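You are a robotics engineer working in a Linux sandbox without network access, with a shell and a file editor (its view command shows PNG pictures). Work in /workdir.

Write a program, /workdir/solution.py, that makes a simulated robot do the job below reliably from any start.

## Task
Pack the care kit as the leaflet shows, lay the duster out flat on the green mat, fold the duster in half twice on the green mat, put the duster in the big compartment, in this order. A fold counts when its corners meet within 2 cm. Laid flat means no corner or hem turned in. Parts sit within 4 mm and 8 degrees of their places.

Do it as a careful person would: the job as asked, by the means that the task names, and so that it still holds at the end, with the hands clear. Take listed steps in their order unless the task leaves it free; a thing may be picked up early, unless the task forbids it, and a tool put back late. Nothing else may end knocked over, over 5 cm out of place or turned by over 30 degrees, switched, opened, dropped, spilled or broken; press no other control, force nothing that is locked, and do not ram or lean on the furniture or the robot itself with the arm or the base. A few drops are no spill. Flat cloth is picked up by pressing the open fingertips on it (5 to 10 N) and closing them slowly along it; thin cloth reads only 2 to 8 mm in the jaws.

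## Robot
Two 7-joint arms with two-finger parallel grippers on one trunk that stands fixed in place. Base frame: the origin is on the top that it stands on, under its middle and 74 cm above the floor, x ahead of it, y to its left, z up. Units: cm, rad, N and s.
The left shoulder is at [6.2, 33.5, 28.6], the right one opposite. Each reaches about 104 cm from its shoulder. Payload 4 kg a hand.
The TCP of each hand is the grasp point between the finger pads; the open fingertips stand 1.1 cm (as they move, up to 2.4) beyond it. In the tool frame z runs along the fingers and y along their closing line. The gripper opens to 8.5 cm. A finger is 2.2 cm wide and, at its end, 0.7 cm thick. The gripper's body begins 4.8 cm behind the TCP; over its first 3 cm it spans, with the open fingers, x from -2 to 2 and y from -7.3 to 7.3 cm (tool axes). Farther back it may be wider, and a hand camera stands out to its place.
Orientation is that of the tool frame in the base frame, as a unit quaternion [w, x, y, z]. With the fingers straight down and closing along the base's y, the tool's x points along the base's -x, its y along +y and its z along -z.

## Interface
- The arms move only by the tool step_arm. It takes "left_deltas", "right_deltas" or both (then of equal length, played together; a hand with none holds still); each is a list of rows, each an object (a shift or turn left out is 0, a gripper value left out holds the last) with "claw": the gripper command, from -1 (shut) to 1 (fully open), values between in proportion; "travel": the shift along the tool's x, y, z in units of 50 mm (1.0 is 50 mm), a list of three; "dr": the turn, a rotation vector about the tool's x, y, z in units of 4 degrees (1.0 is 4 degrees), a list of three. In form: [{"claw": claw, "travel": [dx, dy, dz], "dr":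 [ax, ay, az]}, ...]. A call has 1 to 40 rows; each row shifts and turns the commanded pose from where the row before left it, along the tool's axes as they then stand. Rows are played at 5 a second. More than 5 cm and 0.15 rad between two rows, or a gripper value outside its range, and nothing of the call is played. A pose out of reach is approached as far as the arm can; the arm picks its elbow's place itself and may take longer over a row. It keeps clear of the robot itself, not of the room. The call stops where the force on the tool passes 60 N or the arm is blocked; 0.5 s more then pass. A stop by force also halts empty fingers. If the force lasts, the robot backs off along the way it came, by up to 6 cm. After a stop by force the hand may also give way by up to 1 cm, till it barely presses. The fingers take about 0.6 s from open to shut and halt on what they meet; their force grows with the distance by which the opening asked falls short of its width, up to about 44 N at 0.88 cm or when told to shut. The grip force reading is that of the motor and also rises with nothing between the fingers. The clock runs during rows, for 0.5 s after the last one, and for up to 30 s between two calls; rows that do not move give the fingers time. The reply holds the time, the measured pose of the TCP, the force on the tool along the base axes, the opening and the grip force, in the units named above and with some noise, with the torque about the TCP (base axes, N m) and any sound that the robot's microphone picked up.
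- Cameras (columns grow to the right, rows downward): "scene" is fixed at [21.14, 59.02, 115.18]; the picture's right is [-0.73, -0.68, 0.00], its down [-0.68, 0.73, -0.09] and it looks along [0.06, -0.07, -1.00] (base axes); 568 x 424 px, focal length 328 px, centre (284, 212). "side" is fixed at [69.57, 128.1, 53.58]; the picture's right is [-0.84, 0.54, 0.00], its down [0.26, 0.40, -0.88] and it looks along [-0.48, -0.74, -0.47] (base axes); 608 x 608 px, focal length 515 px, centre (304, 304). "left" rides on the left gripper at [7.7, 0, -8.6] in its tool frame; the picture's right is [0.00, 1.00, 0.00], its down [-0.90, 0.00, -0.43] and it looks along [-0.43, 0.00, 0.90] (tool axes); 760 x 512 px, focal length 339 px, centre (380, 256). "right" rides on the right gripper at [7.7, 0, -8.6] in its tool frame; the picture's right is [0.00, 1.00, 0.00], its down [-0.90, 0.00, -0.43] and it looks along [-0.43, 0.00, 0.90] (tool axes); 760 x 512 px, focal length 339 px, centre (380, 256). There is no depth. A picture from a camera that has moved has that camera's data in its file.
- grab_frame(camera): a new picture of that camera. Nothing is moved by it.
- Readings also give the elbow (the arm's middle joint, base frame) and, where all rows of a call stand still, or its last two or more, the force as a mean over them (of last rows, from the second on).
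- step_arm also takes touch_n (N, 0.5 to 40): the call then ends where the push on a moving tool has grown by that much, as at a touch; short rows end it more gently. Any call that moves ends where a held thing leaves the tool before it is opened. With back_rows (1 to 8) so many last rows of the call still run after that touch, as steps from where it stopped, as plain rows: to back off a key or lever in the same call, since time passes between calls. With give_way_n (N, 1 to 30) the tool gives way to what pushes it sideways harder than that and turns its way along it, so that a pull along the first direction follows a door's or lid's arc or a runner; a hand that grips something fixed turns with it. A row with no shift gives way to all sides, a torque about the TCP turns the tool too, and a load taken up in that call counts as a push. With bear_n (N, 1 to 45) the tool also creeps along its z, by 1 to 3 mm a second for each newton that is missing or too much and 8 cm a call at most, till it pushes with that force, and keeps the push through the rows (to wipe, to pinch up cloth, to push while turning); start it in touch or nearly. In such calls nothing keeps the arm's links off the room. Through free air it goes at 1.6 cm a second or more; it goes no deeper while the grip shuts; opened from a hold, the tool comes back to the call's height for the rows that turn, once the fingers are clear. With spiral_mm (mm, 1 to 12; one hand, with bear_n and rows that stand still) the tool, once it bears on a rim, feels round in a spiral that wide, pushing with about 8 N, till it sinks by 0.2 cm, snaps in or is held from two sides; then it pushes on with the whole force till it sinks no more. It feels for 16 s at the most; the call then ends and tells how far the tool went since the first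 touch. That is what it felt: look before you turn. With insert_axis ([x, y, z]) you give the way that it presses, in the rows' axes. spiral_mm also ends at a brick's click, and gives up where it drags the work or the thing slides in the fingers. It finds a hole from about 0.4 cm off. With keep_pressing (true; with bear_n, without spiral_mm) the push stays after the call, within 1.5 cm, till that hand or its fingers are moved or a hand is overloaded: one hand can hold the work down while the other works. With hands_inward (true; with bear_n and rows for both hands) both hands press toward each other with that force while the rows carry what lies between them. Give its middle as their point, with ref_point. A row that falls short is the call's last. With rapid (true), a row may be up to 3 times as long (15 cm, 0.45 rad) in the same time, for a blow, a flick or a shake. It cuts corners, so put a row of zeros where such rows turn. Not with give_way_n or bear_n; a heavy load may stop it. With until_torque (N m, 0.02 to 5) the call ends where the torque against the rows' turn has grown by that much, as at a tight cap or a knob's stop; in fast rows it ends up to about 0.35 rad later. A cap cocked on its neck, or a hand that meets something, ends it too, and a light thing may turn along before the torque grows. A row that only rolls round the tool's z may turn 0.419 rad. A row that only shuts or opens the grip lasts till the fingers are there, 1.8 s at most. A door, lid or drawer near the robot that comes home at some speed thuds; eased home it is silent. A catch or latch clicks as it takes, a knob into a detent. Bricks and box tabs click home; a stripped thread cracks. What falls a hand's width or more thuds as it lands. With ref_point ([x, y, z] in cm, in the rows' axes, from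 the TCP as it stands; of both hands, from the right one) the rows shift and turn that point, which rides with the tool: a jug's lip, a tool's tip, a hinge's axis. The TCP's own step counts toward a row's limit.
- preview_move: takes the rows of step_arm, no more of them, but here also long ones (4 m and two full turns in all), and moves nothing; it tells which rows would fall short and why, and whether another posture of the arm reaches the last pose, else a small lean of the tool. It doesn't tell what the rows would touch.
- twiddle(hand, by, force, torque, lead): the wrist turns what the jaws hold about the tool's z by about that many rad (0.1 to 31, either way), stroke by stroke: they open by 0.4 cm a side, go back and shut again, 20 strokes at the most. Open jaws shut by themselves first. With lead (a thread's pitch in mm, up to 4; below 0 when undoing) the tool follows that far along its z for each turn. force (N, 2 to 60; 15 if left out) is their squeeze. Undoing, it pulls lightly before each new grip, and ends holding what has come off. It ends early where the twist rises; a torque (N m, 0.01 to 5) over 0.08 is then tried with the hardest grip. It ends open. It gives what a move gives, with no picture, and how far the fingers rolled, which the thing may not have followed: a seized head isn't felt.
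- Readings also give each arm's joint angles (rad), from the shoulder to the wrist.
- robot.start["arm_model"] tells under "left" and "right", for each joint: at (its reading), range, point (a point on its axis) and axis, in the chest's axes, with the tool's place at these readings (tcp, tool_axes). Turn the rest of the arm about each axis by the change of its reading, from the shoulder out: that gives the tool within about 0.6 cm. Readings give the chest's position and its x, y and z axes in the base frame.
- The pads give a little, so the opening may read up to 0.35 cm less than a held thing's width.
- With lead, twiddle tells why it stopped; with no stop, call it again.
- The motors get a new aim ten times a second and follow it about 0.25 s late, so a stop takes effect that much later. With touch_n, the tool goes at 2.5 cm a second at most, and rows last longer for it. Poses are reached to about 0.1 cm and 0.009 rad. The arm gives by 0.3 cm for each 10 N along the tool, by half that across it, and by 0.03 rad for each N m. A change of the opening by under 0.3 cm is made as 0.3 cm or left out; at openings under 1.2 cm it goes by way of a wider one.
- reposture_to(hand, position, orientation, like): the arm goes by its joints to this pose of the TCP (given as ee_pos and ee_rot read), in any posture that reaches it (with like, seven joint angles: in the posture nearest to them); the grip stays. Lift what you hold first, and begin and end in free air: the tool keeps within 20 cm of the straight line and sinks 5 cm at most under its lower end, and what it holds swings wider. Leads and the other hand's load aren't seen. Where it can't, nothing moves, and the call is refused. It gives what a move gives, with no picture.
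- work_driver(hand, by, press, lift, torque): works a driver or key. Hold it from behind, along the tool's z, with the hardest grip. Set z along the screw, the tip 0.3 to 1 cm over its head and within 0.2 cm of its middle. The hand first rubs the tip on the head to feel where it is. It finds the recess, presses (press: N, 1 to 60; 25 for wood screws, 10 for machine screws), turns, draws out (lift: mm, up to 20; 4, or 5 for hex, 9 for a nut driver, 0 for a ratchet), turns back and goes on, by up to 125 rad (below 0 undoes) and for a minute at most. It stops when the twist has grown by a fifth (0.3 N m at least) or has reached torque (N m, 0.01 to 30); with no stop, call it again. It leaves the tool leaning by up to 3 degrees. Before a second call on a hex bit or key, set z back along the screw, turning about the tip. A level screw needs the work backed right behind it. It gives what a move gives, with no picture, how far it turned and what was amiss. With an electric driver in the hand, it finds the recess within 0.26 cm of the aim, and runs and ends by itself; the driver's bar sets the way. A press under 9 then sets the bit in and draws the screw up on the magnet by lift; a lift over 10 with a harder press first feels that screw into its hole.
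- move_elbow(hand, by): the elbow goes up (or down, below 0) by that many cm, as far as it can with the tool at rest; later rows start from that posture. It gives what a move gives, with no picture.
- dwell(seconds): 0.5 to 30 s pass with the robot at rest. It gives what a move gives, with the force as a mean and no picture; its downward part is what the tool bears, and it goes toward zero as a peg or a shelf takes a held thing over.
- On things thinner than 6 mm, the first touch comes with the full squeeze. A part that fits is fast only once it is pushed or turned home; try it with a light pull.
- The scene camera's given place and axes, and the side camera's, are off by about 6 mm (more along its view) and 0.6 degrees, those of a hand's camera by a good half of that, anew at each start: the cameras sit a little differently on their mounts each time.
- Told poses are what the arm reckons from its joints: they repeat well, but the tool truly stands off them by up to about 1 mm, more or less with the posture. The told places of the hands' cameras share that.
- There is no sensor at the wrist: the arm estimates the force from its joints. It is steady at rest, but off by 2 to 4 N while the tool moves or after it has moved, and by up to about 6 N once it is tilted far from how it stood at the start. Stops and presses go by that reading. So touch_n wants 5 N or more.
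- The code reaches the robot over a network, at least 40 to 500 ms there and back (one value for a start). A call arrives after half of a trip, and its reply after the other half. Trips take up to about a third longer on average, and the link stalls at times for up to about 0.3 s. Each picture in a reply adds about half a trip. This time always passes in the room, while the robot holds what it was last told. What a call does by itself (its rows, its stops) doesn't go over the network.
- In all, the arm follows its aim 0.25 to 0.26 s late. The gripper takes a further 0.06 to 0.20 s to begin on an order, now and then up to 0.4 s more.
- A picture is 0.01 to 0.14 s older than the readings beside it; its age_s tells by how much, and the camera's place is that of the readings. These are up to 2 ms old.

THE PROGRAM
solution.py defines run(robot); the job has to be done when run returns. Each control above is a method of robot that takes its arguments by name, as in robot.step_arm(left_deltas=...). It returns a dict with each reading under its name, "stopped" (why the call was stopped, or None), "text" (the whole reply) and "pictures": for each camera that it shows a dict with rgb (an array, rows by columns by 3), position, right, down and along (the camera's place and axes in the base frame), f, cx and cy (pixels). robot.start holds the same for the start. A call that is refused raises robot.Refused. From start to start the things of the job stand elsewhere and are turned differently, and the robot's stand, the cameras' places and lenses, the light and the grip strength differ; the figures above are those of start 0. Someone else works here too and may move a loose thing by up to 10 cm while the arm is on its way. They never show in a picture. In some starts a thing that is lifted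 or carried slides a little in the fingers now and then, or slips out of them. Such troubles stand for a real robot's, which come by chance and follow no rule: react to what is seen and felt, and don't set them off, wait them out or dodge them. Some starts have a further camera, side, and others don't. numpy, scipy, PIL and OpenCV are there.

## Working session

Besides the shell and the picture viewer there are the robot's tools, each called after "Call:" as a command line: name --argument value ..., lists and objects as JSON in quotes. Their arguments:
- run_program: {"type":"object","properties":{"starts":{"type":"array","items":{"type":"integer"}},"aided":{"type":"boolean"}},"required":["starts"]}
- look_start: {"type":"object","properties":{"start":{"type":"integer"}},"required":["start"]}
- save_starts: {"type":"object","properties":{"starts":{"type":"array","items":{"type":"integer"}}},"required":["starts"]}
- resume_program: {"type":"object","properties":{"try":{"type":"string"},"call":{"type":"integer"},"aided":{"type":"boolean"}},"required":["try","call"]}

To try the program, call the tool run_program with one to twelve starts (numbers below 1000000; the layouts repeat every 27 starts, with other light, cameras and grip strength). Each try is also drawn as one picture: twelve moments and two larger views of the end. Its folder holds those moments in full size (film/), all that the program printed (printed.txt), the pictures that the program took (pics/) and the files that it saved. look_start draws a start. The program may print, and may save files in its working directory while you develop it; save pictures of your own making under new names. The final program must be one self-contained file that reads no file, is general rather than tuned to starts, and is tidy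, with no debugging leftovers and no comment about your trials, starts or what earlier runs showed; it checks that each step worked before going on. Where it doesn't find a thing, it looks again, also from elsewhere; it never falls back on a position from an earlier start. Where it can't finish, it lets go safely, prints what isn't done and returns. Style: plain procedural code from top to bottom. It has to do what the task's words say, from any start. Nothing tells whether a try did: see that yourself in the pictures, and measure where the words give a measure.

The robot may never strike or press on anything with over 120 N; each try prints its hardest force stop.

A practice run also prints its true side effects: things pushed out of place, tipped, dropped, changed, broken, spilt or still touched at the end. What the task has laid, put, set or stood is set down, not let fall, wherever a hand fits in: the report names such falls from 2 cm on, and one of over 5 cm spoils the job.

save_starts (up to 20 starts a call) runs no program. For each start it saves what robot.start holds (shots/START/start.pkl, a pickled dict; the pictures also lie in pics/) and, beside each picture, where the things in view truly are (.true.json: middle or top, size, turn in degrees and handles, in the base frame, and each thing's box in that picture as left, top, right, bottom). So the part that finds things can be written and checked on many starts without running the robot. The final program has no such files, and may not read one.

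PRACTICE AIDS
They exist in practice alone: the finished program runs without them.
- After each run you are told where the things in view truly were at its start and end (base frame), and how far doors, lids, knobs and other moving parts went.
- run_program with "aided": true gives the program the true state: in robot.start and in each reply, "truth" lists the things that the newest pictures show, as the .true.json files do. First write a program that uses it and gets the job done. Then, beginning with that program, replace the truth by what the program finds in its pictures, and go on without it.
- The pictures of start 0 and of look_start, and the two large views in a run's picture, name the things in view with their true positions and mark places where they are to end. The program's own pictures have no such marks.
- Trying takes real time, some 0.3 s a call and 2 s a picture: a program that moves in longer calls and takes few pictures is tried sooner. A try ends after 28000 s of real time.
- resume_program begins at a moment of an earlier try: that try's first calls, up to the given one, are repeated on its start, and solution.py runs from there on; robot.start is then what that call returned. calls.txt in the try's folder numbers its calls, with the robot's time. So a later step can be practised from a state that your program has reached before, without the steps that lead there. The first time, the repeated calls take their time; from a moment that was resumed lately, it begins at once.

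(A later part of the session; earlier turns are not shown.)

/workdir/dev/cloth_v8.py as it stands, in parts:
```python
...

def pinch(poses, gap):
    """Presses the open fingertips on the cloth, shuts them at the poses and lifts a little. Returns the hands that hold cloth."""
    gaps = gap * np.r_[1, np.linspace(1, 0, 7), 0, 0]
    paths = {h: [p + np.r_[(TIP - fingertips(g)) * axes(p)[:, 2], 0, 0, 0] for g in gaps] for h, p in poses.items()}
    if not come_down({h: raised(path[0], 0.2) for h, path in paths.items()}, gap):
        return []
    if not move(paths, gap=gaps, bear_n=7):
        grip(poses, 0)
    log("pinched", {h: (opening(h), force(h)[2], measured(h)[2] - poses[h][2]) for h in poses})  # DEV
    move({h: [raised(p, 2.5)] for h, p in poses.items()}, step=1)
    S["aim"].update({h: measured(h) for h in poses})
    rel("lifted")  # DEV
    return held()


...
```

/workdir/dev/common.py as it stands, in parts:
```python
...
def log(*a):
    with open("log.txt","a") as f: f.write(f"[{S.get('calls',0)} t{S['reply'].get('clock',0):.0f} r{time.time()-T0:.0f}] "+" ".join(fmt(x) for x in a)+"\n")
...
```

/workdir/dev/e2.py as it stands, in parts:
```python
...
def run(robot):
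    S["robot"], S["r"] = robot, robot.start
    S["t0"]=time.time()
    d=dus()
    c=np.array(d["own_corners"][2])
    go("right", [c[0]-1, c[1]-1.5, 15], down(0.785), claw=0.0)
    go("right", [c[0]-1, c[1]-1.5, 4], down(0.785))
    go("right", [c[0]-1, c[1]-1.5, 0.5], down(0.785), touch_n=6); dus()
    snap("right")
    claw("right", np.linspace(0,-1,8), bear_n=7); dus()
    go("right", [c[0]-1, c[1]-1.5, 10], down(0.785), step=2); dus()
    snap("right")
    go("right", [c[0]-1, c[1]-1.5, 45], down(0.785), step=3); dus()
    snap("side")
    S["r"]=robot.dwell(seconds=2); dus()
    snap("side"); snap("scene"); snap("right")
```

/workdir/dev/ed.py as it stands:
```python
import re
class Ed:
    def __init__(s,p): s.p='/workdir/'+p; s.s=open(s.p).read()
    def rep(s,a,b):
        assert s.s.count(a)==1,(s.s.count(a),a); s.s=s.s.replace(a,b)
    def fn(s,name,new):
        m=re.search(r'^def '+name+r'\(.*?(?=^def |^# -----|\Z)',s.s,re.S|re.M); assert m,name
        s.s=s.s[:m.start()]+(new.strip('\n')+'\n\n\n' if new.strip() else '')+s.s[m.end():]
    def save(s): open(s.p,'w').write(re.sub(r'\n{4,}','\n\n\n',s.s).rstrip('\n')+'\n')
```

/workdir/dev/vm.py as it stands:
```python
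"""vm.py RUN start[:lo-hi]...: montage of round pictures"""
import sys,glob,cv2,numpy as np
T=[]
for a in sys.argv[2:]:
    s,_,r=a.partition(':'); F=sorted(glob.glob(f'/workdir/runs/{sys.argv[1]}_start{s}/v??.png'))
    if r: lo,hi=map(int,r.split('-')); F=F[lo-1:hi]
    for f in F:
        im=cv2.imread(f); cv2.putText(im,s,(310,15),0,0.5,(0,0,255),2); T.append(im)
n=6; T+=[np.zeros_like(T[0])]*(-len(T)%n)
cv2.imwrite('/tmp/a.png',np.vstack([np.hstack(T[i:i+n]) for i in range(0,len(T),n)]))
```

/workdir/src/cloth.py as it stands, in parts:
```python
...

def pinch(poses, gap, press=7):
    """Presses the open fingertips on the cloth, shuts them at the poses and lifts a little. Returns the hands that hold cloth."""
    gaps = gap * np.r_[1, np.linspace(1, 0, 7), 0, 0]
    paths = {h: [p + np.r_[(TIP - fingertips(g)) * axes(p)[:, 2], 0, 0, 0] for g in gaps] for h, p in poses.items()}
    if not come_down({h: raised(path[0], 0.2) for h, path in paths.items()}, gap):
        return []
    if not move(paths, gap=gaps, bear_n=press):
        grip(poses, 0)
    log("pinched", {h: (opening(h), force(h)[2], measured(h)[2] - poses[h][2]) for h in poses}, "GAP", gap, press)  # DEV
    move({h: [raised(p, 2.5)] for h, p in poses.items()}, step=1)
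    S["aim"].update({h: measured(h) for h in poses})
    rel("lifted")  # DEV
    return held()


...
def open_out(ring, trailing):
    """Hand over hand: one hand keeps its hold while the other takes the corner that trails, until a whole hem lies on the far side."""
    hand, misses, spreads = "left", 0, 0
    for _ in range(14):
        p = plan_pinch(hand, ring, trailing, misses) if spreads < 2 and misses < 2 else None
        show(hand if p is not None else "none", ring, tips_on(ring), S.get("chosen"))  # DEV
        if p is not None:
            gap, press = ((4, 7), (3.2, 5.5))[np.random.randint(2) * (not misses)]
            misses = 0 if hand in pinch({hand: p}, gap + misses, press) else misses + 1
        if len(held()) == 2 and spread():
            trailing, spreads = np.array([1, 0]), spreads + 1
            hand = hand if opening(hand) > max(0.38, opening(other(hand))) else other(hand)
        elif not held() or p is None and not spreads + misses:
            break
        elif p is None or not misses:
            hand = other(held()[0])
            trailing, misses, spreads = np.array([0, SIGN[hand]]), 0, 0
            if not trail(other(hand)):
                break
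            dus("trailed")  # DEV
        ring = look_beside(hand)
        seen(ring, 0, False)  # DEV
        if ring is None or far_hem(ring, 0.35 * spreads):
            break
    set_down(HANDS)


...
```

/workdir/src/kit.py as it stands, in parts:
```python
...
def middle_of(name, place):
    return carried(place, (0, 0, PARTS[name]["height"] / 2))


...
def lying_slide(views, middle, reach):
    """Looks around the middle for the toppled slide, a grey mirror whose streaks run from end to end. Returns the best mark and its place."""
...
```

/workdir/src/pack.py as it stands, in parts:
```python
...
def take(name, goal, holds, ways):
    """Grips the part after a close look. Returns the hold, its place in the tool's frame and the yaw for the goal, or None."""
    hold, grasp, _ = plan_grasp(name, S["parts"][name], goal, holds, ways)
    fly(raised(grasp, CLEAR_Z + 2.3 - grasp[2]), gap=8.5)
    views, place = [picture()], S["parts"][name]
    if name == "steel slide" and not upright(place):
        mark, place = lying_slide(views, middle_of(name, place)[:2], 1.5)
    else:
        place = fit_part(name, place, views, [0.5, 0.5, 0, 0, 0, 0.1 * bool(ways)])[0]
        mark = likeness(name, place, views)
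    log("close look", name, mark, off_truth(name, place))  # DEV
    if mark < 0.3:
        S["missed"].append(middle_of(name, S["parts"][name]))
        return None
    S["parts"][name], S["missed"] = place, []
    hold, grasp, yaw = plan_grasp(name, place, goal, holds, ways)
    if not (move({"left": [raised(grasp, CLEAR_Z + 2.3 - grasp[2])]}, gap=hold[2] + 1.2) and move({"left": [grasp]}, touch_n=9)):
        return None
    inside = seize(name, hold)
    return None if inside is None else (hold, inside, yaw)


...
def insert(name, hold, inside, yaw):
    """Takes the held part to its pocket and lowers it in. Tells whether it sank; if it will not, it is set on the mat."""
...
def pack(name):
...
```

```bash
cd /workdir && python3 - <<'E'
import sys; sys.path.insert(0,'dev')
from ed import Ed
e=Ed('src/pack.py')
e.rep('''        mark, place = lying_slide(views, middle_of(name, place)[:2], 1.5)
''','''        mark = lying_slide(views, middle_of(name, place)[:2], 1)[0] + 0.15
''')
e.save()
import glob,re,collections,numpy as np
R=collections.defaultdict(list)
for f in glob.glob('runs/080_*/log.txt'):
    for l in open(f):
        m=re.search(r'pinched \{(left|right): \[([\d.]+) ([-\d.]+) ([-\d.]+)\]\} GAP ([\d.]+) ([\d.]+)',l)
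        if m: R[(m[5],m[6])].append(float(m[2]))
for k,v in sorted(R.items()):
    v=np.array(v); print(k,len(v),'miss %.2f'%np.mean(v<=0.1),'thin %.2f'%np.mean((v>0.1)&(v<0.33)),'mid %.2f'%np.mean((v>=0.33)&(v<0.55)),'thick %.2f'%np.mean(v>=0.55))
E
python3 dev/sum.py 080 | cut -c1-420
```

```text
('3.20', '5.50') 59 miss 0.17 thin 0.59 mid 0.12 thick 0.12
('4', '7') 47 miss 0.04 thin 0.57 mid 0.15 thick 0.23
('5', '7') 12 miss 0.08 thin 0.50 mid 0.08 thick 0.33
== 080_start216  -> 0.19
1 left [0.33@3.9] trail -> 0.27
2 right [0.33@3.1 0.25@1.0] span19.0>26.4 -> 0.61
3 left [0.25@4.9 0.25@0.9] span23.7>25.9 -> 0.74
 -> 0.75
4 hem5 slid rim 18.45 47.70 [0.25@2.8 0.15@2.5] span24.3>24.3 -> 0.99 z0.3,2.4,0.3,0.3 | a0.97 0.99 s-0.1,-0.5,-0.4,-0.3 b0.3,0.7,0.5,2.2
6 hem7 slid rim 18.65 48.14 [0.53@2.8 0.15@2.5] span24.3>24.5 -> 1.00 z0.3,0.3,1.5,0.8 | a0.98 1.00 s0.2,-0.2,-0.5,-0.4 b0.4,0.5,0.6,0.4
8 fold1 [0.25@12.7 0.25@13.1] -> 0.51 z-0.7,0.4,0.3,-1.6 d28.9,29.5,0.8,0.7,28.1,28.7
9 fold2 rim 28.20 42.60 [0.28@2.7 0.25@11.1] -> 0.25 z0.8,0.6,0.3,1.8 d1.1,0.7,0.4,0.5,0.8,0.3 | a0.97 1.00 s-0.5,0.3,-0.1,-0.7 b0.1,0.2,0.7,0.3
10 put [1.05@13.9 2.25@64.2] -> 0.25 z1.4,1.0,0.7,2.1 d0.9,0.9,1.9,0.2,1.8,1.5 | a0.97 1.00 s0.4,-0.5,-0.8,0.1 b0.3,0.7,0.1,0.6
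11 left [0.33@3.0 2.25@84.4] trail -> 0.33
12 right [0.33@2.9 0.00@5.5] -> 0.32
13 right [0.33@2.9 0.25@5.5] span16.3>18.7 -> 0.52
14 left [0.15@5.7 0.25@2.3] span20.6>20.9 -> 0.65
 -> 0.65
15 hem16 slid rim 14.70 44.10 [0.20@1.6 1.00@2.9] span24.3>24.4 -> 0.99 z1.2,0.2,1.1,1.2 | a0.97 0.99 s-0.7,-0.2,0.2,-0.7 b0.1,1.2,0.5,1.3
17 hem18 slid rim 18.60 47.85 [0.15@2.7 0.20@2.8] span24.3>24.3 -> 1.00 z0.3,1.9,0.3,0.3 | a0.97 1.00 s-0.3,-0.1,-0.2,-0.9 b0.8,0.4,0.7,0.4
19 fold1 [0.25@13.1 0.25@12.6] -> 0.51 z-1.5,-2.0,0.6,0.6 d0.4,28.6,28.4,28.2,28.0,0.3
20 fold2 rim 28.07 42.57 [0.28@1.9 0.28@10.8] -> 0.26 z1.6,1.7,0.3,0.4 d1.8,0.5,0.3,1.6,1.6,0.2 | a0.97 1.00 s-0.1,0.1,-0.2,-0.6 b0.2,0.2,0.4,0.2
21 left [0.20@2.9 2.15@63.4] trail -> 0.41
22 right [0.20@1.5 0.20@5.6] span23.5>26.5 -> 0.54
 -> 0.55
23 hem24 slid rim 13.35 42.59 [0.15@3.0 0.15@0.6] span24.3>24.3 -> 1.00 z1.0,0.3,0.7,1.2 | a0.97 1.00 s0.1,-0.3,-0.3,-0.8 b0.9,0.7,0.5,0.1
25 fold1 [0.25@13.0 0.20@12.0] -> 0.51 z-0.1,0.5,0.3,-1.5 d29.3,29.4,2.2,0.1,27.5,27.6
26 end
== 080_start217  -> 0.21
1 left [0.21@7.4] trail -> 0.41
2 right [0.21@8.8 0.24@4.1] span24.7>27.8 -> 0.58
3 left [0.21@4.8 0.24@4.4] span21.6>23.6 -> 0.61
 -> 0.63
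4 hem5 slid rim 16.58 45.68 [0.15@2.8 0.15@2.7] span24.1>24.3 -> 1.00 z-0.7,-0.1,0.3,0.3 | a0.98 1.00 s-0.3,-0.1,-0.2,-0.7 b0.1,0.8,0.5,0.2
6 fold1 [0.24@13.2 0.24@13.1] -> 0.49 z-2.1,0.5,0.3,-2.5 d28.7,28.7,0.3,0.1,28.4,28.4
7 fold2 rim 27.84 42.07 [0.24@2.8 0.27@11.3] -> 0.24 z0.7,0.4,0.3,0.8 d0.8,0.7,0.2,0.1,0.6,0.5 | a0.95 1.00 s-0.3,0.0,-0.7,-0.6 b0.1,0.3,0.3,0.4
8 put [1.05@14.0 2.16@65.5] -> 0.26 z1.1,0.9,0.7,1.2 d0.5,0.5,1.3,0.0,1.0,1.0 | a0.96 1.00 s-0.1,-0.2,-0.7,-0.3 b0.2,0.4,0.1,0.3
9 done
== 080_start218  SHORT SHORT -> 0.20
1 left [0.20@5.9] trail -> 0.38
2 right [0.20@5.9 0.31@6.8] span18.5>19.6 -> 0.39
3 left [0.17@5.5 0.31@7.1] span20.3>23.4 -> 0.28
4 none trail -> 0.33
5 right [0.17@5.8 0.54@5.2] span22.9>33.6 -> 0.42
6 left [0.20@3.5 0.20@5.1] span17.7>19.6 -> 0.57
7 none trail -> 0.34
8 right [0.20@5.0 0.20@6.8] span23.1>26.9 -> 0.49
9 left [0.20@4.7 0.20@6.5] span18.1>18.9 -> 0.57
10 none trail -> 0.36
11 right [0.20@4.9 0.27@2.7] span25.6>28.8 -> 0.35
12 left [0.24@4.9 0.27@6.1] span14.1>16.6 -> 0.70
 -> 0.70
13 hem14 slid rim 13.13 42.63 [0.17@2.8 0.00@4.1] -> 0.67
15 left [0.17@6.3] trail -> 0.29
16 right [0.17@6.2 0.44@1.9] span20.7>22.4 -> 0.37
17 right [0.17@4.4 0.00@5.9] -> 0.36
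18 right [0.17@4.6 0.20@4.2] span14.2>15.4 -> 0.37
19 none trail -> 0.27
20 left [0.17@3.4 0.20@4.4] span20.2>30.0 -> 0.35
21 right [0.17@7.6 0.24@4.6] span15.4>17.7 -> 0.64
22 none trail -> 0.30
23 left [0.20@3.5 0.24@3.6] span24.0>29.8 -> 0.49
24 right [0.20@4.0 0.20@4.7] span21.4>23.5 -> 0.69
 -> 0.71
25 hem26 slid rim 18.69 47.94 [0.17@3.2 0.17@2.8] span24.3>24.3 -> 0.98 z0.3,1.0,0.6,0.3 | a0.96 0.99 s-0.3,-0.5,-0.1,-1.1 b0.4,0.7,1.0,0.2
27 fold1 [0.24@13.1 0.24@12.9] -> 0.50 z-1.9,0.5,0.9,0.4 d0.3,29.1,28.9,29.3,29.1,0.3
28 end
== 080_start219  -> 0.20
1 left [0.43@5.5] trail -> 0.21
2 none -> 0.22
3 left [0.62@6.6] trail -> 0.21
4 none -> 0.23
5 left [0.35@7.9] trail -> 0.27
6 right [0.35@3.0 0.20@6.0] span21.7>24.5 -> 0.37
7 left [0.23@4.2 0.20@6.0] span13.7>17.1 -> 0.55
8 none trail -> 0.38
9 right [0.23@5.3 0.20@5.1] span24.3>29.7 -> 0.43
10 left [0.20@3.3 0.20@3.2] span22.3>24.5 -> 0.45
11 none trail -> 0.35
12 right [0.20@4.5 0.00@7.3] -> 0.35
13 right [0.20@4.5 0.31@6.5] span25.9>30.0 -> 0.46
14 left [0.47@5.1 0.31@6.5] span16.6>19.4 -> 0.39
15 none trail -> 0.30
16 right [0.27@2.8 0.23@3.1] span19.1>21.1 -> 0.41
17 left [0.23@4.5 0.23@6.5] span25.9>28.9 -> 0.29
18 none trail -> 0.37
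 -> 0.37
19 left [0.00@5.7] -> 0.38
20 left [0.27@6.1] trail -> 0.46
21 right [0.31@5.8 0.00@5.5] -> 0.45
22 right [0.31@5.8 0.23@4.0] span24.9>28.4 -> 0.65
 -> 0.67
23 hem24 slid rim 18.81 48.14 [0.16@2.9 0.16@3.0] span24.3>24.4 -> 0.98 z0.3,0.3,0.7,0.3 | a0.97 1.00 s-0.1,-1.0,-0.3,-0.6 b0.1,0.1,0.3,0.4
25 fold1 [0.23@13.0 0.23@13.2] -> 0.50 z0.9,0.3,-0.4,-0.5 d1.5,30.3,29.5,29.1,28.3,0.8
26 fold2 rim 28.05 42.69 [0.27@2.8 0.27@11.5] -> 0.27 z0.3,0.3,0.5,0.9 d0.7,1.1,1.5,0.6,0.8,0.8 | a1.02 1.00 s-0.1,0.1,0.1,0.7 b0.5,0.5,0.6,0.4
27 put [0.35@13.8 2.18@64.3] -> 0.27 z0.7,0.7,1.1,1.4 d0.5,0.8,3.3,0.4,3.0,2.8 | a1.03 0.99 s0.7,-0.4,-0.1,1.0 b0.6,0.6,0.3,0.9
28 left [0.20@4.3 2.18@83.8] trail -> 0.33
29 right [0.20@3.5 0.20@4.9] span20.7>28.2 -> 0.45
30 left [0.20@4.2 0.20@3.0] span17.7>18.7 -> 0.55
31 end
== 080_start220  SHORT -> 0.22
1 left [0.20@5.7] trail -> 0.36
2 right [0.20@6.0 0.25@4.9] span20.5>22.3 -> 0.46
3 left [0.25@5.0 0.25@4.7] span17.3>19.6 -> 0.57
4 none trail -> 0.39
5 right [0.20@5.0 0.20@4.9] span27.6>31.6 -> 0.55
 -> 0.59
6 hem7 slid rim 12.37 41.62 [0.20@2.2 0.25@1.5] span24.3>24.3 -> 1.00 z0.2,1.1,1.3,0.3 | a0.99 1.00 s-0.0,-0.1,0.0,-0.5 b1.1,0.5,0.5,0.2
8 hem9 slid rim 18.55 48.01 [0.64@2.8 0.17@2.5] span24.3>24.5 -> 1.00 z0.3,0.3,0.3,1.1 | a0.99 1.00 s0.1,-0.2,-0.1,-0.5 b0.2,0.7,0.4,0.8
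10 hem11 slid rim 18.72 48.06 [0.20@3.4 0.17@1.3] span24.3>24.4 -> 1.00 z0.4,1.0,1.8,0.3 | a0.99 0.99 s-0.0,0.0,0.2,-0.4 b1.0,0.3,0.7,1.4
12 hem13 slid rim 18.84 48.22 [0.25@2.9 0.17@2.2] span24.3>24.4 -> 0.99 z0.3,0.3,0.3,1.6 | a0.98 1.00 s0.1,-0.2,-0.1,-0.7 b0.2,0.7,0.6,1.0
14 hem15 slid rim 18.97 48.22 [0.20@3.2 0.17@1.7] span24.3>24.3 -> 0.99 z0.3,1.1,2.1,0.3 | a0.98 0.99 s-0.1,-0.1,0.1,-0.5 b1.0,0.5,0.6,1.2
16 hem17 slid rim 18.70 48.12 [0.28@3.3 0.17@2.3] span24.3>24.4 -> 0.99 z0.3,0.3,0.3,1.9 | a0.97 1.00 s0.2,-0.2,-0.4,-0.9 b0.3,0.7,0.5,0.9
18 fold1 [0.25@10.3 0.20@13.1] -> 0.50 z-2.3,-1.3,0.3,0.3 d0.9,29.0,27.1,28.1,26.2,2.3
19 fold2 rim 28.16 42.06 [0.28@2.5 0.28@10.3] -> 0.27 z0.9,1.4,0.3,0.3 d1.0,2.0,3.0,1.0,2.4,2.3 | a1.00 1.00 s0.1,0.4,-0.1,-0.1 b0.0,0.5,0.2,1.0
20 put [0.39@12.2 2.21@63.0] -> 0.27 z1.9,1.9,0.8,0.7 d0.5,0.6,0.4,0.9,0.7,0.2 | a1.01 1.00 s0.3,-0.2,-0.1,0.3 b0.6,0.3,0.3,0.3
21 done
== 080_start221  SHORT -> 0.23
1 left [0.29@5.6] trail -> 0.33
2 right [0.29@3.6 0.00@3.2] -> 0.35
3 right [0.29@3.7 0.24@3.2] span23.8>24.9 -> 0.25
4 left [0.36@6.4 0.24@3.2] span21.2>22.4 -> 0.25
5 none trail -> 0.31
6 right [0.36@6.5 0.24@5.3] span21.0>23.8 -> 0.38
7 left [0.20@5.4 0.24@4.7] span19.0>23.0 -> 0.45
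8 none trail -> 0.50
9 right [0.20@5.4 0.24@4.0] span26.7>32.8 -> 0.57
10 left [0.24@5.5 0.20@4.8] span23.1>24.6 -> 0.76
 -> 0.77
11 hem12 slid rim 17.76 47.27 [0.20@2.3 0.20@2.6] span24.3>24.5 -> 1.00 z0.3,0.4,0.3,0.3 | a0.98 1.00 s-0.2,-0.2,-0.2,-0.6 b0.4,0.6,0.1,0.1
13 fold1 [0.24@13.3 0.24@13.2] -> 0.51 z-1.8,0.3,0.3,-0.2 d29.0,29.6,0.1,0.6,28.9,29.5
14 fold2 rim 28.11 42.27 [0.29@3.1 0.32@11.3] -> 0.26 z1.2,0.3,0.3,0.7 d0.6,0.6,0.7,0.7,0.7,1.2 | a0.95 1.00 s-0.3,-0.1,-1.0,-0.0 b0.4,0.1,0.3,0.4
15 put [1.20@13.8 2.21@64.9] -> 0.26 z1.5,0.7,0.8,1.3 d2.3,2.9,0.3,0.6,2.1,2.8 | a1.00 0.98 s1.3,-0.8,-0.9,0.9 b1.9,0.5,0.3,0.1
16 left [0.20@4.1 2.21@84.9] trail -> 0.39
17 right [0.20@4.0 0.20@7.0] span24.5>30.2 -> 0.56
18 left [0.20@5.3 0.20@6.4] span23.4>28.2 -> 0.39
19 none trail -> 0.32
20 right [0.20@4.5 0.20@2.7] span22.0>24.5 -> 0.70
 -> 0.72
21 hem22 slid rim 15.56 45.16 [0.20@3.0 0.16@2.4] span24.3>24.6 -> 1.00 z0.3,0.3,1.3,0.3 | a0.97 0.99 s-0.4,-0.1,0.1,-0.7 b0.2,0.7,0.5,0.8
23 hem24 slid rim 19.12 47.91 [0.20@1.8 0.20@3.2] span23.8>24.3 -> 1.00 z0.3,0.5,0.3,1.1 | a0.99 1.00 s-0.3,-0.1,0.1,-0.3 b0.4,0.2,0.5,0.9
25 hem26 slid rim 19.13 48.51 [0.20@3.4 0.16@2.6] span24.3>24.4 -> 1.00 z0.4,0.3,1.0,0.3 | a0.98 0.99 s-0.3,-0.3,0.1,-0.4 b0.2,0.5,0.5,1.0
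27 hem28 slid rim 19.42 48.48 [0.79@2.5 0.16@3.3] span24.1>24.3 -> 1.00 z0.3,0.5,0.3,1.1 | a0.99 1.00 s-0.2,-0.1,0.1,-0.4 b0.4,0.3,0.5,1.1
29 hem30 slid rim 19.12 48.51 [0.20@3.2 0.16@2.8] span24.3>24.4 -> 1.00 z0.3,0.3,1.0,0.3
31 end
== 080_start222  -> 0.20
1 left [0.64@5.4] trail -> 0.22
2 right [0.64@4.8 0.16@6.2] SHORT span13.7>20.7 trail -> 0.43
3 left [0.20@4.6 0.16@7.3] span25.8>30.2 -> 0.42
4 right [0.20@3.3 0.20@6.0] span19.9>22.6 -> 0.75
 -> 0.76
5 hem6 slid rim 16.79 46.19 [0.16@2.5 0.16@2.2] span24.3>24.4 -> 0.99 z0.3,0.3,0.5,0.3 | a0.97 1.00 s-0.4,-0.4,0.1,-0.8 b0.2,0.3,0.7,0.2
7 fold1 [0.20@13.1 0.24@13.1] -> 0.50 z0.4,0.5,-0.5,-2.2 d0.4,29.0,28.5,29.4,28.9,0.5
8 fold2 rim 28.07 42.43 [0.28@2.8 0.24@11.2] -> 0.27 z0.3,0.4,0.5,0.7 d0.4,0.5,0.3,0.9,0.6,0.2 | a0.99 1.00 s0.0,-0.2,-0.1,-0.3 b0.3,0.3,0.4,0.4
9 put [0.20@13.6 2.24@64.8] -> 0.26 z0.7,0.9,1.0,1.3 d0.1,0.3,1.9,0.4,2.0,1.6 | a0.97 0.99 s-0.1,0.0,-0.6,-0.1 b0.5,0.5,0.2,0.2
10 left [0.24@4.4 2.24@84.1] trail -> 0.51
11 right [0.24@3.6 0.24@5.0] span26.2>30.9 -> 0.47
12 left [0.24@5.0 0.24@3.2] span19.1>20.4 -> 0.73
 -> 0.73
13 hem14 slid rim 15.00 44.39 [0.16@2.4 0.20@1.8] span24.3>24.4 -> 1.00 z0.4,0.8,0.4,0.3 | a0.98 1.00 s-0.1,-0.2,-0.1,-0.6 b0.3,0.6,0.3,0.3
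15 fold1 [0.24@13.2 0.16@12.8] -> 0.51 z0.6,-0.8,-0.9,0.3 d28.7,27.9,1.5,3.7,30.2,29.4
16 fold2 rim 28.55 43.79 [0.16@1.8 0.28@8.9] -> 0.51 z0.6,-1.9,-1.7,0.3 d28.2,27.6,1.5,3.7,29.7,29.1 | a1.80 1.00 s12.6,0.5,12.1,-0.9 b0.1,1.1,0.4,0.4
17 fold2 rim 28.02 43.19 [0.16@2.3 0.28@9.0] -> 0.49 z0.6,-3.7,-2.8,0.3 d26.8,26.2,1.6,3.7,28.4,27.8 | a1.68 1.00 s9.9,0.4,11.1,-0.8 b0.1,0.4,0.4,0.4
18 left [0.16@4.6] trail -> 0.41
19 right [0.16@3.4 0.20@2.8] span28.3>32.5 -> 0.37
20 left [0.20@5.7 0.20@4.5] span18.5>19.7 -> 0.72
 -> 0.73
21 hem22 slid rim 15.00 44.36 [0.16@2.8 0.00@3.1] -> 0.71
23 hem24 slid rim 15.29 44.67 [0.20@2.6 0.00@3.1] -> 0.69
25 end
== 080_start223  -> 0.20
1 left [0.29@6.3] trail -> 0.35
2 right [0.29@5.0 0.00@6.3] -> 0.33
3 right [0.29@5.0 0.40@4.0] span24.8>27.4 -> 0.34
4 right [0.29@5.5 0.24@1.7] span20.4>22.1 -> 0.29
5 none trail -> 0.32
6 left [0.20@5.7 0.24@8.7] span21.2>23.3 -> 0.71
 -> 0.73
7 hem8 slid rim 13.20 42.30 [0.15@2.3 0.20@2.4] span24.1>24.3 -> 1.00 z0.4,0.2,0.6,0.3 | a0.98 1.00 s0.0,-0.5,-0.3,-0.3 b0.4,0.7,0.1,0.4
9 fold1 [0.24@13.2 0.24@13.2] -> 0.49 z-2.4,-1.0,0.8,0.6 d0.0,29.0,28.3,29.0,28.3,0.7
10 fold2 rim 22.97 37.34 [0.24@2.4 0.24@11.2] -> 0.26 z0.9,0.7,0.6,0.4 d0.6,1.2,1.8,0.7,1.3,0.7 | a0.97 1.00 s-0.1,0.2,-0.2,-0.8 b0.2,0.3,0.2,0.4
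11 put [0.44@13.8 2.16@59.7] -> 0.26 z1.3,1.2,1.0,0.8 d1.0,0.7,0.4,0.4,0.6,0.3 | a0.99 1.00 s0.3,-0.1,-0.3,0.0 b0.6,0.5,0.2,0.2
12 done
== 080_start224  -> 0.18
1 left [0.20@6.7] trail -> 0.31
2 right [0.15@9.6 0.24@4.8] span18.2>21.3 -> 0.52
3 left [0.20@5.0 0.24@4.6] span21.1>22.6 -> 0.56
4 none trail -> 0.33
5 right [0.20@4.6 0.00@7.3] -> 0.33
6 right [0.20@4.8 0.68@4.6] span18.4>18.6 -> 0.41
7 right [0.20@4.8 0.00@5.3] -> 0.40
8 right [0.20@4.9 0.00@6.1] -> 0.38
9 none trail -> 0.36
10 right [0.20@4.9 0.20@2.5] span22.0>25.5 -> 0.44
11 left [0.20@6.2 0.20@3.5] span17.2>18.4 -> 0.39
12 none trail -> 0.42
13 right [0.20@6.2 0.00@7.7] -> 0.43
14 right [0.20@6.1 0.32@6.6] span26.8>27.9 -> 0.45
 -> 0.46
15 left [0.27@6.1] trail -> 0.30
16 right [0.27@5.6 0.24@3.3] span22.3>26.0 -> 0.32
17 left [0.03@3.4 0.24@4.6] -> 0.33
18 left [0.24@3.6 0.24@4.6] span22.1>29.4 -> 0.37
19 none trail -> 0.29
20 right [0.20@3.3 0.32@4.8] span23.6>27.7 -> 0.42
21 left [0.20@5.3 0.32@4.8] span19.1>20.4 -> 0.56
22 none trail -> 0.45
23 right [0.20@5.2 0.20@4.2] span26.0>29.9 -> 0.41
24 left [0.24@1.2 0.20@3.0] span16.5>18.1 -> 0.29
25 none trail -> 0.26
26 right [0.24@1.1 0.27@5.1] span17.4>18.2 -> 0.31
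27 left [0.20@5.3 0.27@4.2] span17.2>23.3 -> 0.29
28 none trail -> 0.37
 -> 0.38
29 left [0.20@6.6] trail -> 0.39
30 right [0.20@9.2 0.24@5.0] span18.2>20.1 -> 0.54
31 left [0.09@5.8 0.24@5.0] -> 0.53
32 left [0.20@5.2 0.24@5.0] span17.5>20.4 -> 0.45
33 none trail -> 0.30
34 right [0.20@4.9 0.00@1.8] -> 0.29
35 right [0.20@4.9 0.20@1.6] span17.4>21.3 -> 0.46
36 left [0.20@5.7 0.20@1.5] span17.6>19.1 -> 0.37
37 none trail -> 0.33
38 right [0.20@5.7 0.20@3.1] span27.4>29.6 -> 0.63
 -> 0.64
39 end
== 080_start225  SHORT SHORT SHORT SHORT SHORT SHORT SHORT SHORT SHORT SHORT SHORT SHORT SHORT SHORT SHORT SHORT SHORT
== 080_start228  -> 0.21
1 left [0.32@5.2] trail -> 0.28
2 right [0.32@5.0 0.16@2.1] span14.6>19.0 -> 0.44
3 left [0.28@4.5 0.16@1.8] span21.6>24.9 -> 0.71
 -> 0.73
4 hem5 slid rim 23.98 53.31 [0.24@2.6 0.16@2.4] span24.3>24.4 -> 0.99 z0.1,2.4,0.1,-0.5 | a0.97 1.00 s-0.3,-0.3,-0.3,-0.6 b0.5,0.6,0.4,1.5
6 hem7 slid rim 24.43 52.63 [0.20@3.5 0.20@3.4] span23.2>23.1 -> 1.00 z0.2,0.1,0.6,0.4 | a0.97 1.00 s0.1,-0.2,-0.4,-1.2 b0.4,0.5,0.8,0.0
8 fold1 [0.24@13.1 0.24@13.1] -> 0.50 z-0.6,0.5,0.3,-1.2 d29.4,30.0,0.7,0.6,28.7,29.3
9 fold2 rim 32.98 47.53 [0.28@2.7 0.24@11.4] SHORT SHORT -> 0.25 z0.5,0.5,0.3,1.1 d1.2,0.7,0.4,0.6,0.9,0.4 | a0.97 1.01 s-0.2,-0.3,-0.5,-0.1 b0.1,0.1,0.5,0.3
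10 put [1.04@13.9 2.24@70.0] -> 0.26 z0.9,0.9,0.7,1.6 d1.2,1.1,1.4,0.2,0.8,0.9 | a0.95 1.00 s0.3,-0.6,-0.7,-0.6 b0.8,0.5,0.3,0.3
11 done
== 080_start242  -> 0.20
1 left [0.36@4.7] trail -> 0.26
2 none -> 0.29
3 left [0.25@4.5] trail -> 0.52
 -> 0.53
4 hem5 slid rim 20.87 46.49 [0.20@6.1 0.28@8.2] span20.6>21.9 -> 0.76
6 hem7 slid rim 18.85 48.20 [0.25@2.6 0.17@2.7] span24.3>24.4 -> 0.99 z0.1,0.3,1.7,0.7 | a0.97 0.99 s-0.1,-0.4,-0.2,-0.5 b0.3,0.6,0.5,1.0
8 hem9 slid rim 18.82 48.05 [0.17@2.7 0.17@3.0] span24.3>24.3 -> 1.00 z0.3,0.4,0.1,0.3 | a0.98 1.00 s-0.1,-0.3,-0.2,-0.6 b0.3,0.5,0.7,0.2
10 fold1 [0.25@13.0 0.25@13.1] -> 0.51 z-2.2,-0.5,0.5,0.5 d0.1,29.3,28.8,29.3,28.8,0.9
11 fold2 rim 28.25 42.35 [0.25@3.0 0.25@11.0] -> 0.27 z0.7,0.5,0.4,0.3 d0.6,0.5,0.1,1.0,0.5,0.6 | a0.97 1.00 s0.1,0.4,-0.4,-0.9 b0.3,0.4,0.6,0.5
12 put [1.20@14.0 2.24@65.9] -> 0.27 z1.1,0.9,0.8,0.7 d0.2,2.2,1.8,2.0,1.6,0.5 | a1.00 0.99 s0.6,-0.0,-0.5,0.5 b1.2,0.5,0.2,0.2
13 left [0.25@4.5 2.24@85.0] trail -> 0.37
14 right [0.25@4.5 0.20@4.2] span20.4>32.5 -> 0.56
 -> 0.59
15 hem16 slid rim 12.81 42.05 [0.17@2.8 0.20@2.8] span24.3>24.3 -> 0.98 z0.1,0.0,0.7,0.4 | a0.97 1.00 s-0.3,-0.6,-0.2,-0.7 b0.2,0.9,0.6,0.2
17 fold1 [0.25@13.2 0.25@13.1] -> 0.51 z0.4,-1.1,-2.6,0.3 d28.2,28.1,0.5,0.6,27.7,27.6
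18 fold2 rim 28.16 42.21 [0.28@3.1 0.25@11.3] -> 0.27 z0.4,1.1,2.3,0.3 d0.6,1.6,0.3,1.0,0.3,1.3 | a0.98 1.00 s0.3,0.1,-0.7,-0.1 b0.6,0.2,0.6,0.3
19 put [1.15@12.6 2.24@65.0] -> 0.26 z0.8,1.8,2.7,0.7 d1.1,2.2,0.4,1.1,0.8,2.0 | a0.94 0.99 s0.0,-0.3,-0.8,-0.5 b0.6,0.3,0.5,0.3
20 left [0.36@3.2 2.24@87.3] trail -> 0.39
21 right [0.36@2.9 0.20@12.2] span19.6>21.8 -> 0.36
22 left [0.17@5.8 0.20@3.8] span11.9>13.9 -> 0.53
23 end
```

```bash
cd /workdir && python3 - <<'E'
import glob,re,numpy as np
np.set_printoptions(precision=2,suppress=True,linewidth=200)
num=lambda s:[float(x) for x in re.findall(r'-?\d+\.\d+',s)]
for f in sorted(glob.glob('runs/080_*/log.txt')+glob.glob('runs/072_*/log.txt')):
    L=open(f).read().split('\n')
    for i,l in enumerate(L):
        if 'SEEN 0' in l and 'shape? [29.80 29.80]' in L[i+1]:
            op=float(re.search(r'open ([\d.]+)',l)[1])
            if op<0.9: continue
            v=num(L[i+1].split('shape?')[1]); c=np.array(num(l)[-12:]).reshape(4,3)
            o=np.argsort(np.arctan2(*(c-c.mean(0))[:,1::-1].T)); c=c[o]
            sides=np.linalg.norm(np.roll(c,-1,0)-c,axis=1); dg=[np.linalg.norm(c[0]-c[2]),np.linalg.norm(c[1]-c[3])]
            nxt=[x for x in L[i+1:i+6] if 'ROUND' in x]
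            print(f[5:17],'open',op,'z',c[:,2],'diag',np.array(dg),'| area',v[3],'off',np.array(v[4:8]),'blunt',np.array(v[8:12]),nxt[0].split()[-1] if nxt else '')
E
```

```text
072_start190 open 0.99 z [0.7 0.3 0.1 0.3] diag [40.67 41.99] | area 1.0 off [-0.66 -1.09  0.22 -0.14] blunt [0.1  0.15 0.5  0.36] fold1
072_start190 open 0.98 z [2.1 0.9 0.1 0.3] diag [40.58 40.75] | area 1.0 off [-0.75 -0.52  0.12 -0.35] blunt [0.6  0.82 0.51 0.29] fold1
072_start196 open 1.0 z [0.3 0.2 0.3 0.3] diag [41.47 41.82] | area 1.0 off [ 0.14 -0.27 -0.33 -0.78] blunt [0.3  0.6  0.33 0.15] fold1
080_start216 open 0.99 z [0.3 0.3 0.3 2.4] diag [41.67 37.56] | area 0.99 off [-0.06 -0.45 -0.43 -0.27] blunt [0.26 0.69 0.45 2.23] hem
080_start216 open 1.0 z [0.8 0.3 0.3 1.5] diag [41.24 41.2 ] | area 1.0 off [ 0.25 -0.22 -0.47 -0.44] blunt [0.39 0.45 0.57 0.4 ] fold1
080_start216 open 0.99 z [1.2 0.2 1.1 1.2] diag [40.62 39.85] | area 0.99 off [-0.69 -0.23  0.21 -0.72] blunt [0.07 1.17 0.54 1.27] hem
080_start216 open 1.0 z [1.9 0.3 0.3 0.3] diag [40.77 41.1 ] | area 1.0 off [-0.31 -0.1  -0.21 -0.86] blunt [0.82 0.41 0.67 0.36] fold1
080_start216 open 1.0 z [1.2 1.  0.3 0.7] diag [39.82 41.37] | area 1.0 off [ 0.08 -0.3  -0.34 -0.85] blunt [0.92 0.67 0.47 0.11] fold1
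080_start217 open 1.0 z [ 0.3 -0.7 -0.1  0.3] diag [41.82 41.68] | area 1.0 off [-0.29 -0.15 -0.22 -0.67] blunt [0.06 0.77 0.49 0.25] fold1
080_start218 open 0.98 z [0.3 1.  0.6 0.3] diag [41.46 40.89] | area 0.99 off [-0.28 -0.5  -0.08 -1.05] blunt [0.43 0.71 1.   0.22] fold1
080_start219 open 0.98 z [0.3 0.7 0.3 0.3] diag [41.22 41.65] | area 1.0 off [-0.15 -0.97 -0.31 -0.6 ] blunt [0.06 0.13 0.32 0.42] fold1
080_start220 open 1.0 z [1.1 0.2 0.3 1.3] diag [40.16 41.38] | area 1.0 off [-0.04 -0.08  0.02 -0.54] blunt [1.09 0.46 0.46 0.21] hem
080_start220 open 1.0 z [0.3 0.3 0.3 1.1] diag [41.69 40.1 ] | area 1.0 off [ 0.09 -0.18 -0.07 -0.45] blunt [0.22 0.68 0.42 0.83] hem
080_start220 open 1.0 z [1.  0.4 0.3 1.8] diag [40.11 40.26] | area 0.99 off [-0.01  0.    0.16 -0.41] blunt [0.98 0.29 0.66 1.45] hem
080_start220 open 0.99 z [0.3 0.3 0.3 1.6] diag [41.67 38.92] | area 1.0 off [ 0.12 -0.18 -0.08 -0.7 ] blunt [0.22 0.65 0.56 1.04] hem
080_start220 open 0.99 z [1.1 0.3 0.3 2.1] diag [39.87 40.23] | area 0.99 off [-0.06 -0.09  0.06 -0.46] blunt [1.01 0.48 0.6  1.22] hem
080_start220 open 0.99 z [0.3 0.3 0.3 1.9] diag [41.68 38.3 ] | area 1.0 off [ 0.22 -0.22 -0.38 -0.91] blunt [0.31 0.71 0.52 0.91] fold1
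080_start221 open 1.0 z [0.3 0.3 0.3 0.4] diag [41.94 41.31] | area 1.0 off [-0.18 -0.17 -0.24 -0.62] blunt [0.42 0.55 0.15 0.11] fold1
080_start221 open 1.0 z [0.3 1.3 0.3 0.3] diag [41.67 41.13] | area 0.99 off [-0.44 -0.14  0.1  -0.65] blunt [0.23 0.7  0.46 0.82] hem
080_start221 open 1.0 z [0.3 0.5 0.3 1.1] diag [41.67 40.2 ] | area 1.0 off [-0.34 -0.08  0.11 -0.35] blunt [0.37 0.23 0.53 0.86] hem
080_start221 open 1.0 z [0.3 1.  0.3 0.4] diag [41.26 41.48] | area 0.99 off [-0.33 -0.29  0.15 -0.36] blunt [0.18 0.47 0.52 0.97] hem
080_start221 open 1.0 z [0.3 0.5 0.3 1.1] diag [41.62 40.01] | area 1.0 off [-0.18 -0.1   0.07 -0.42] blunt [0.38 0.27 0.47 1.05] hem
080_start222 open 0.99 z [0.3 0.5 0.3 0.3] diag [41.6  41.19] | area 1.0 off [-0.42 -0.36  0.11 -0.78] blunt [0.21 0.34 0.65 0.18] fold1
080_start222 open 1.0 z [0.4 0.8 0.4 0.3] diag [41.42 41.51] | area 1.0 off [-0.08 -0.19 -0.07 -0.64] blunt [0.34 0.57 0.29 0.35] fold1
080_start223 open 1.0 z [0.4 0.2 0.6 0.3] diag [42.1 41.2] | area 1.0 off [ 0.02 -0.46 -0.29 -0.35] blunt [0.41 0.72 0.09 0.38] fold1
080_start228 open 0.99 z [ 0.1 -0.5  0.1  2.4] diag [41.49 39.52] | area 1.0 off [-0.26 -0.35 -0.32 -0.55] blunt [0.46 0.55 0.41 1.51] hem
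080_start228 open 1.0 z [0.4 0.2 0.1 0.6] diag [41.24 41.51] | area 1.0 off [ 0.07 -0.17 -0.43 -1.2 ] blunt [0.37 0.51 0.77 0.04] fold1
080_start242 open 0.99 z [0.3 0.1 0.7 1.7] diag [41.76 40.27] | area 0.99 off [-0.06 -0.44 -0.2  -0.49] blunt [0.29 0.55 0.5  1.  ] hem
080_start242 open 1.0 z [0.3 0.4 0.1 0.3] diag [41.75 41.25] | area 1.0 off [-0.13 -0.29 -0.2  -0.64] blunt [0.27 0.54 0.69 0.22] fold1
080_start242 open 0.98 z [0.7 0.  0.1 0.4] diag [41.73 40.6 ] | area 1.0 off [-0.29 -0.62 -0.2  -0.68] blunt [0.23 0.86 0.64 0.17] fold1
```

```bash
cd /workdir && python3 - <<'E'
import sys; sys.path.insert(0,'dev')
from ed import Ed
e=Ed('src/cloth.py')
e.rep('''            gap, press = ((4, 7), (3.2, 5.5))[np.random.randint(2) * (not misses)]
            misses = 0 if hand in pinch({hand: p}, gap + misses, press) else misses + 1
''','''            misses = 0 if hand in pinch({hand: p}, 3.8 + misses) else misses + 1
''')
e.rep("def pinch(poses, gap, press=7):","def pinch(poses, gap):")
e.rep("bear_n=press","bear_n=7")
e.rep(''', "GAP", gap, press)''',')')
e.save()
E
python3 dev/vm.py 080 224:2-37; python3 -c "
import cv2; print(cv2.imread('/tmp/a.png').shape)"
```

```text
(1440, 2040, 3)
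```

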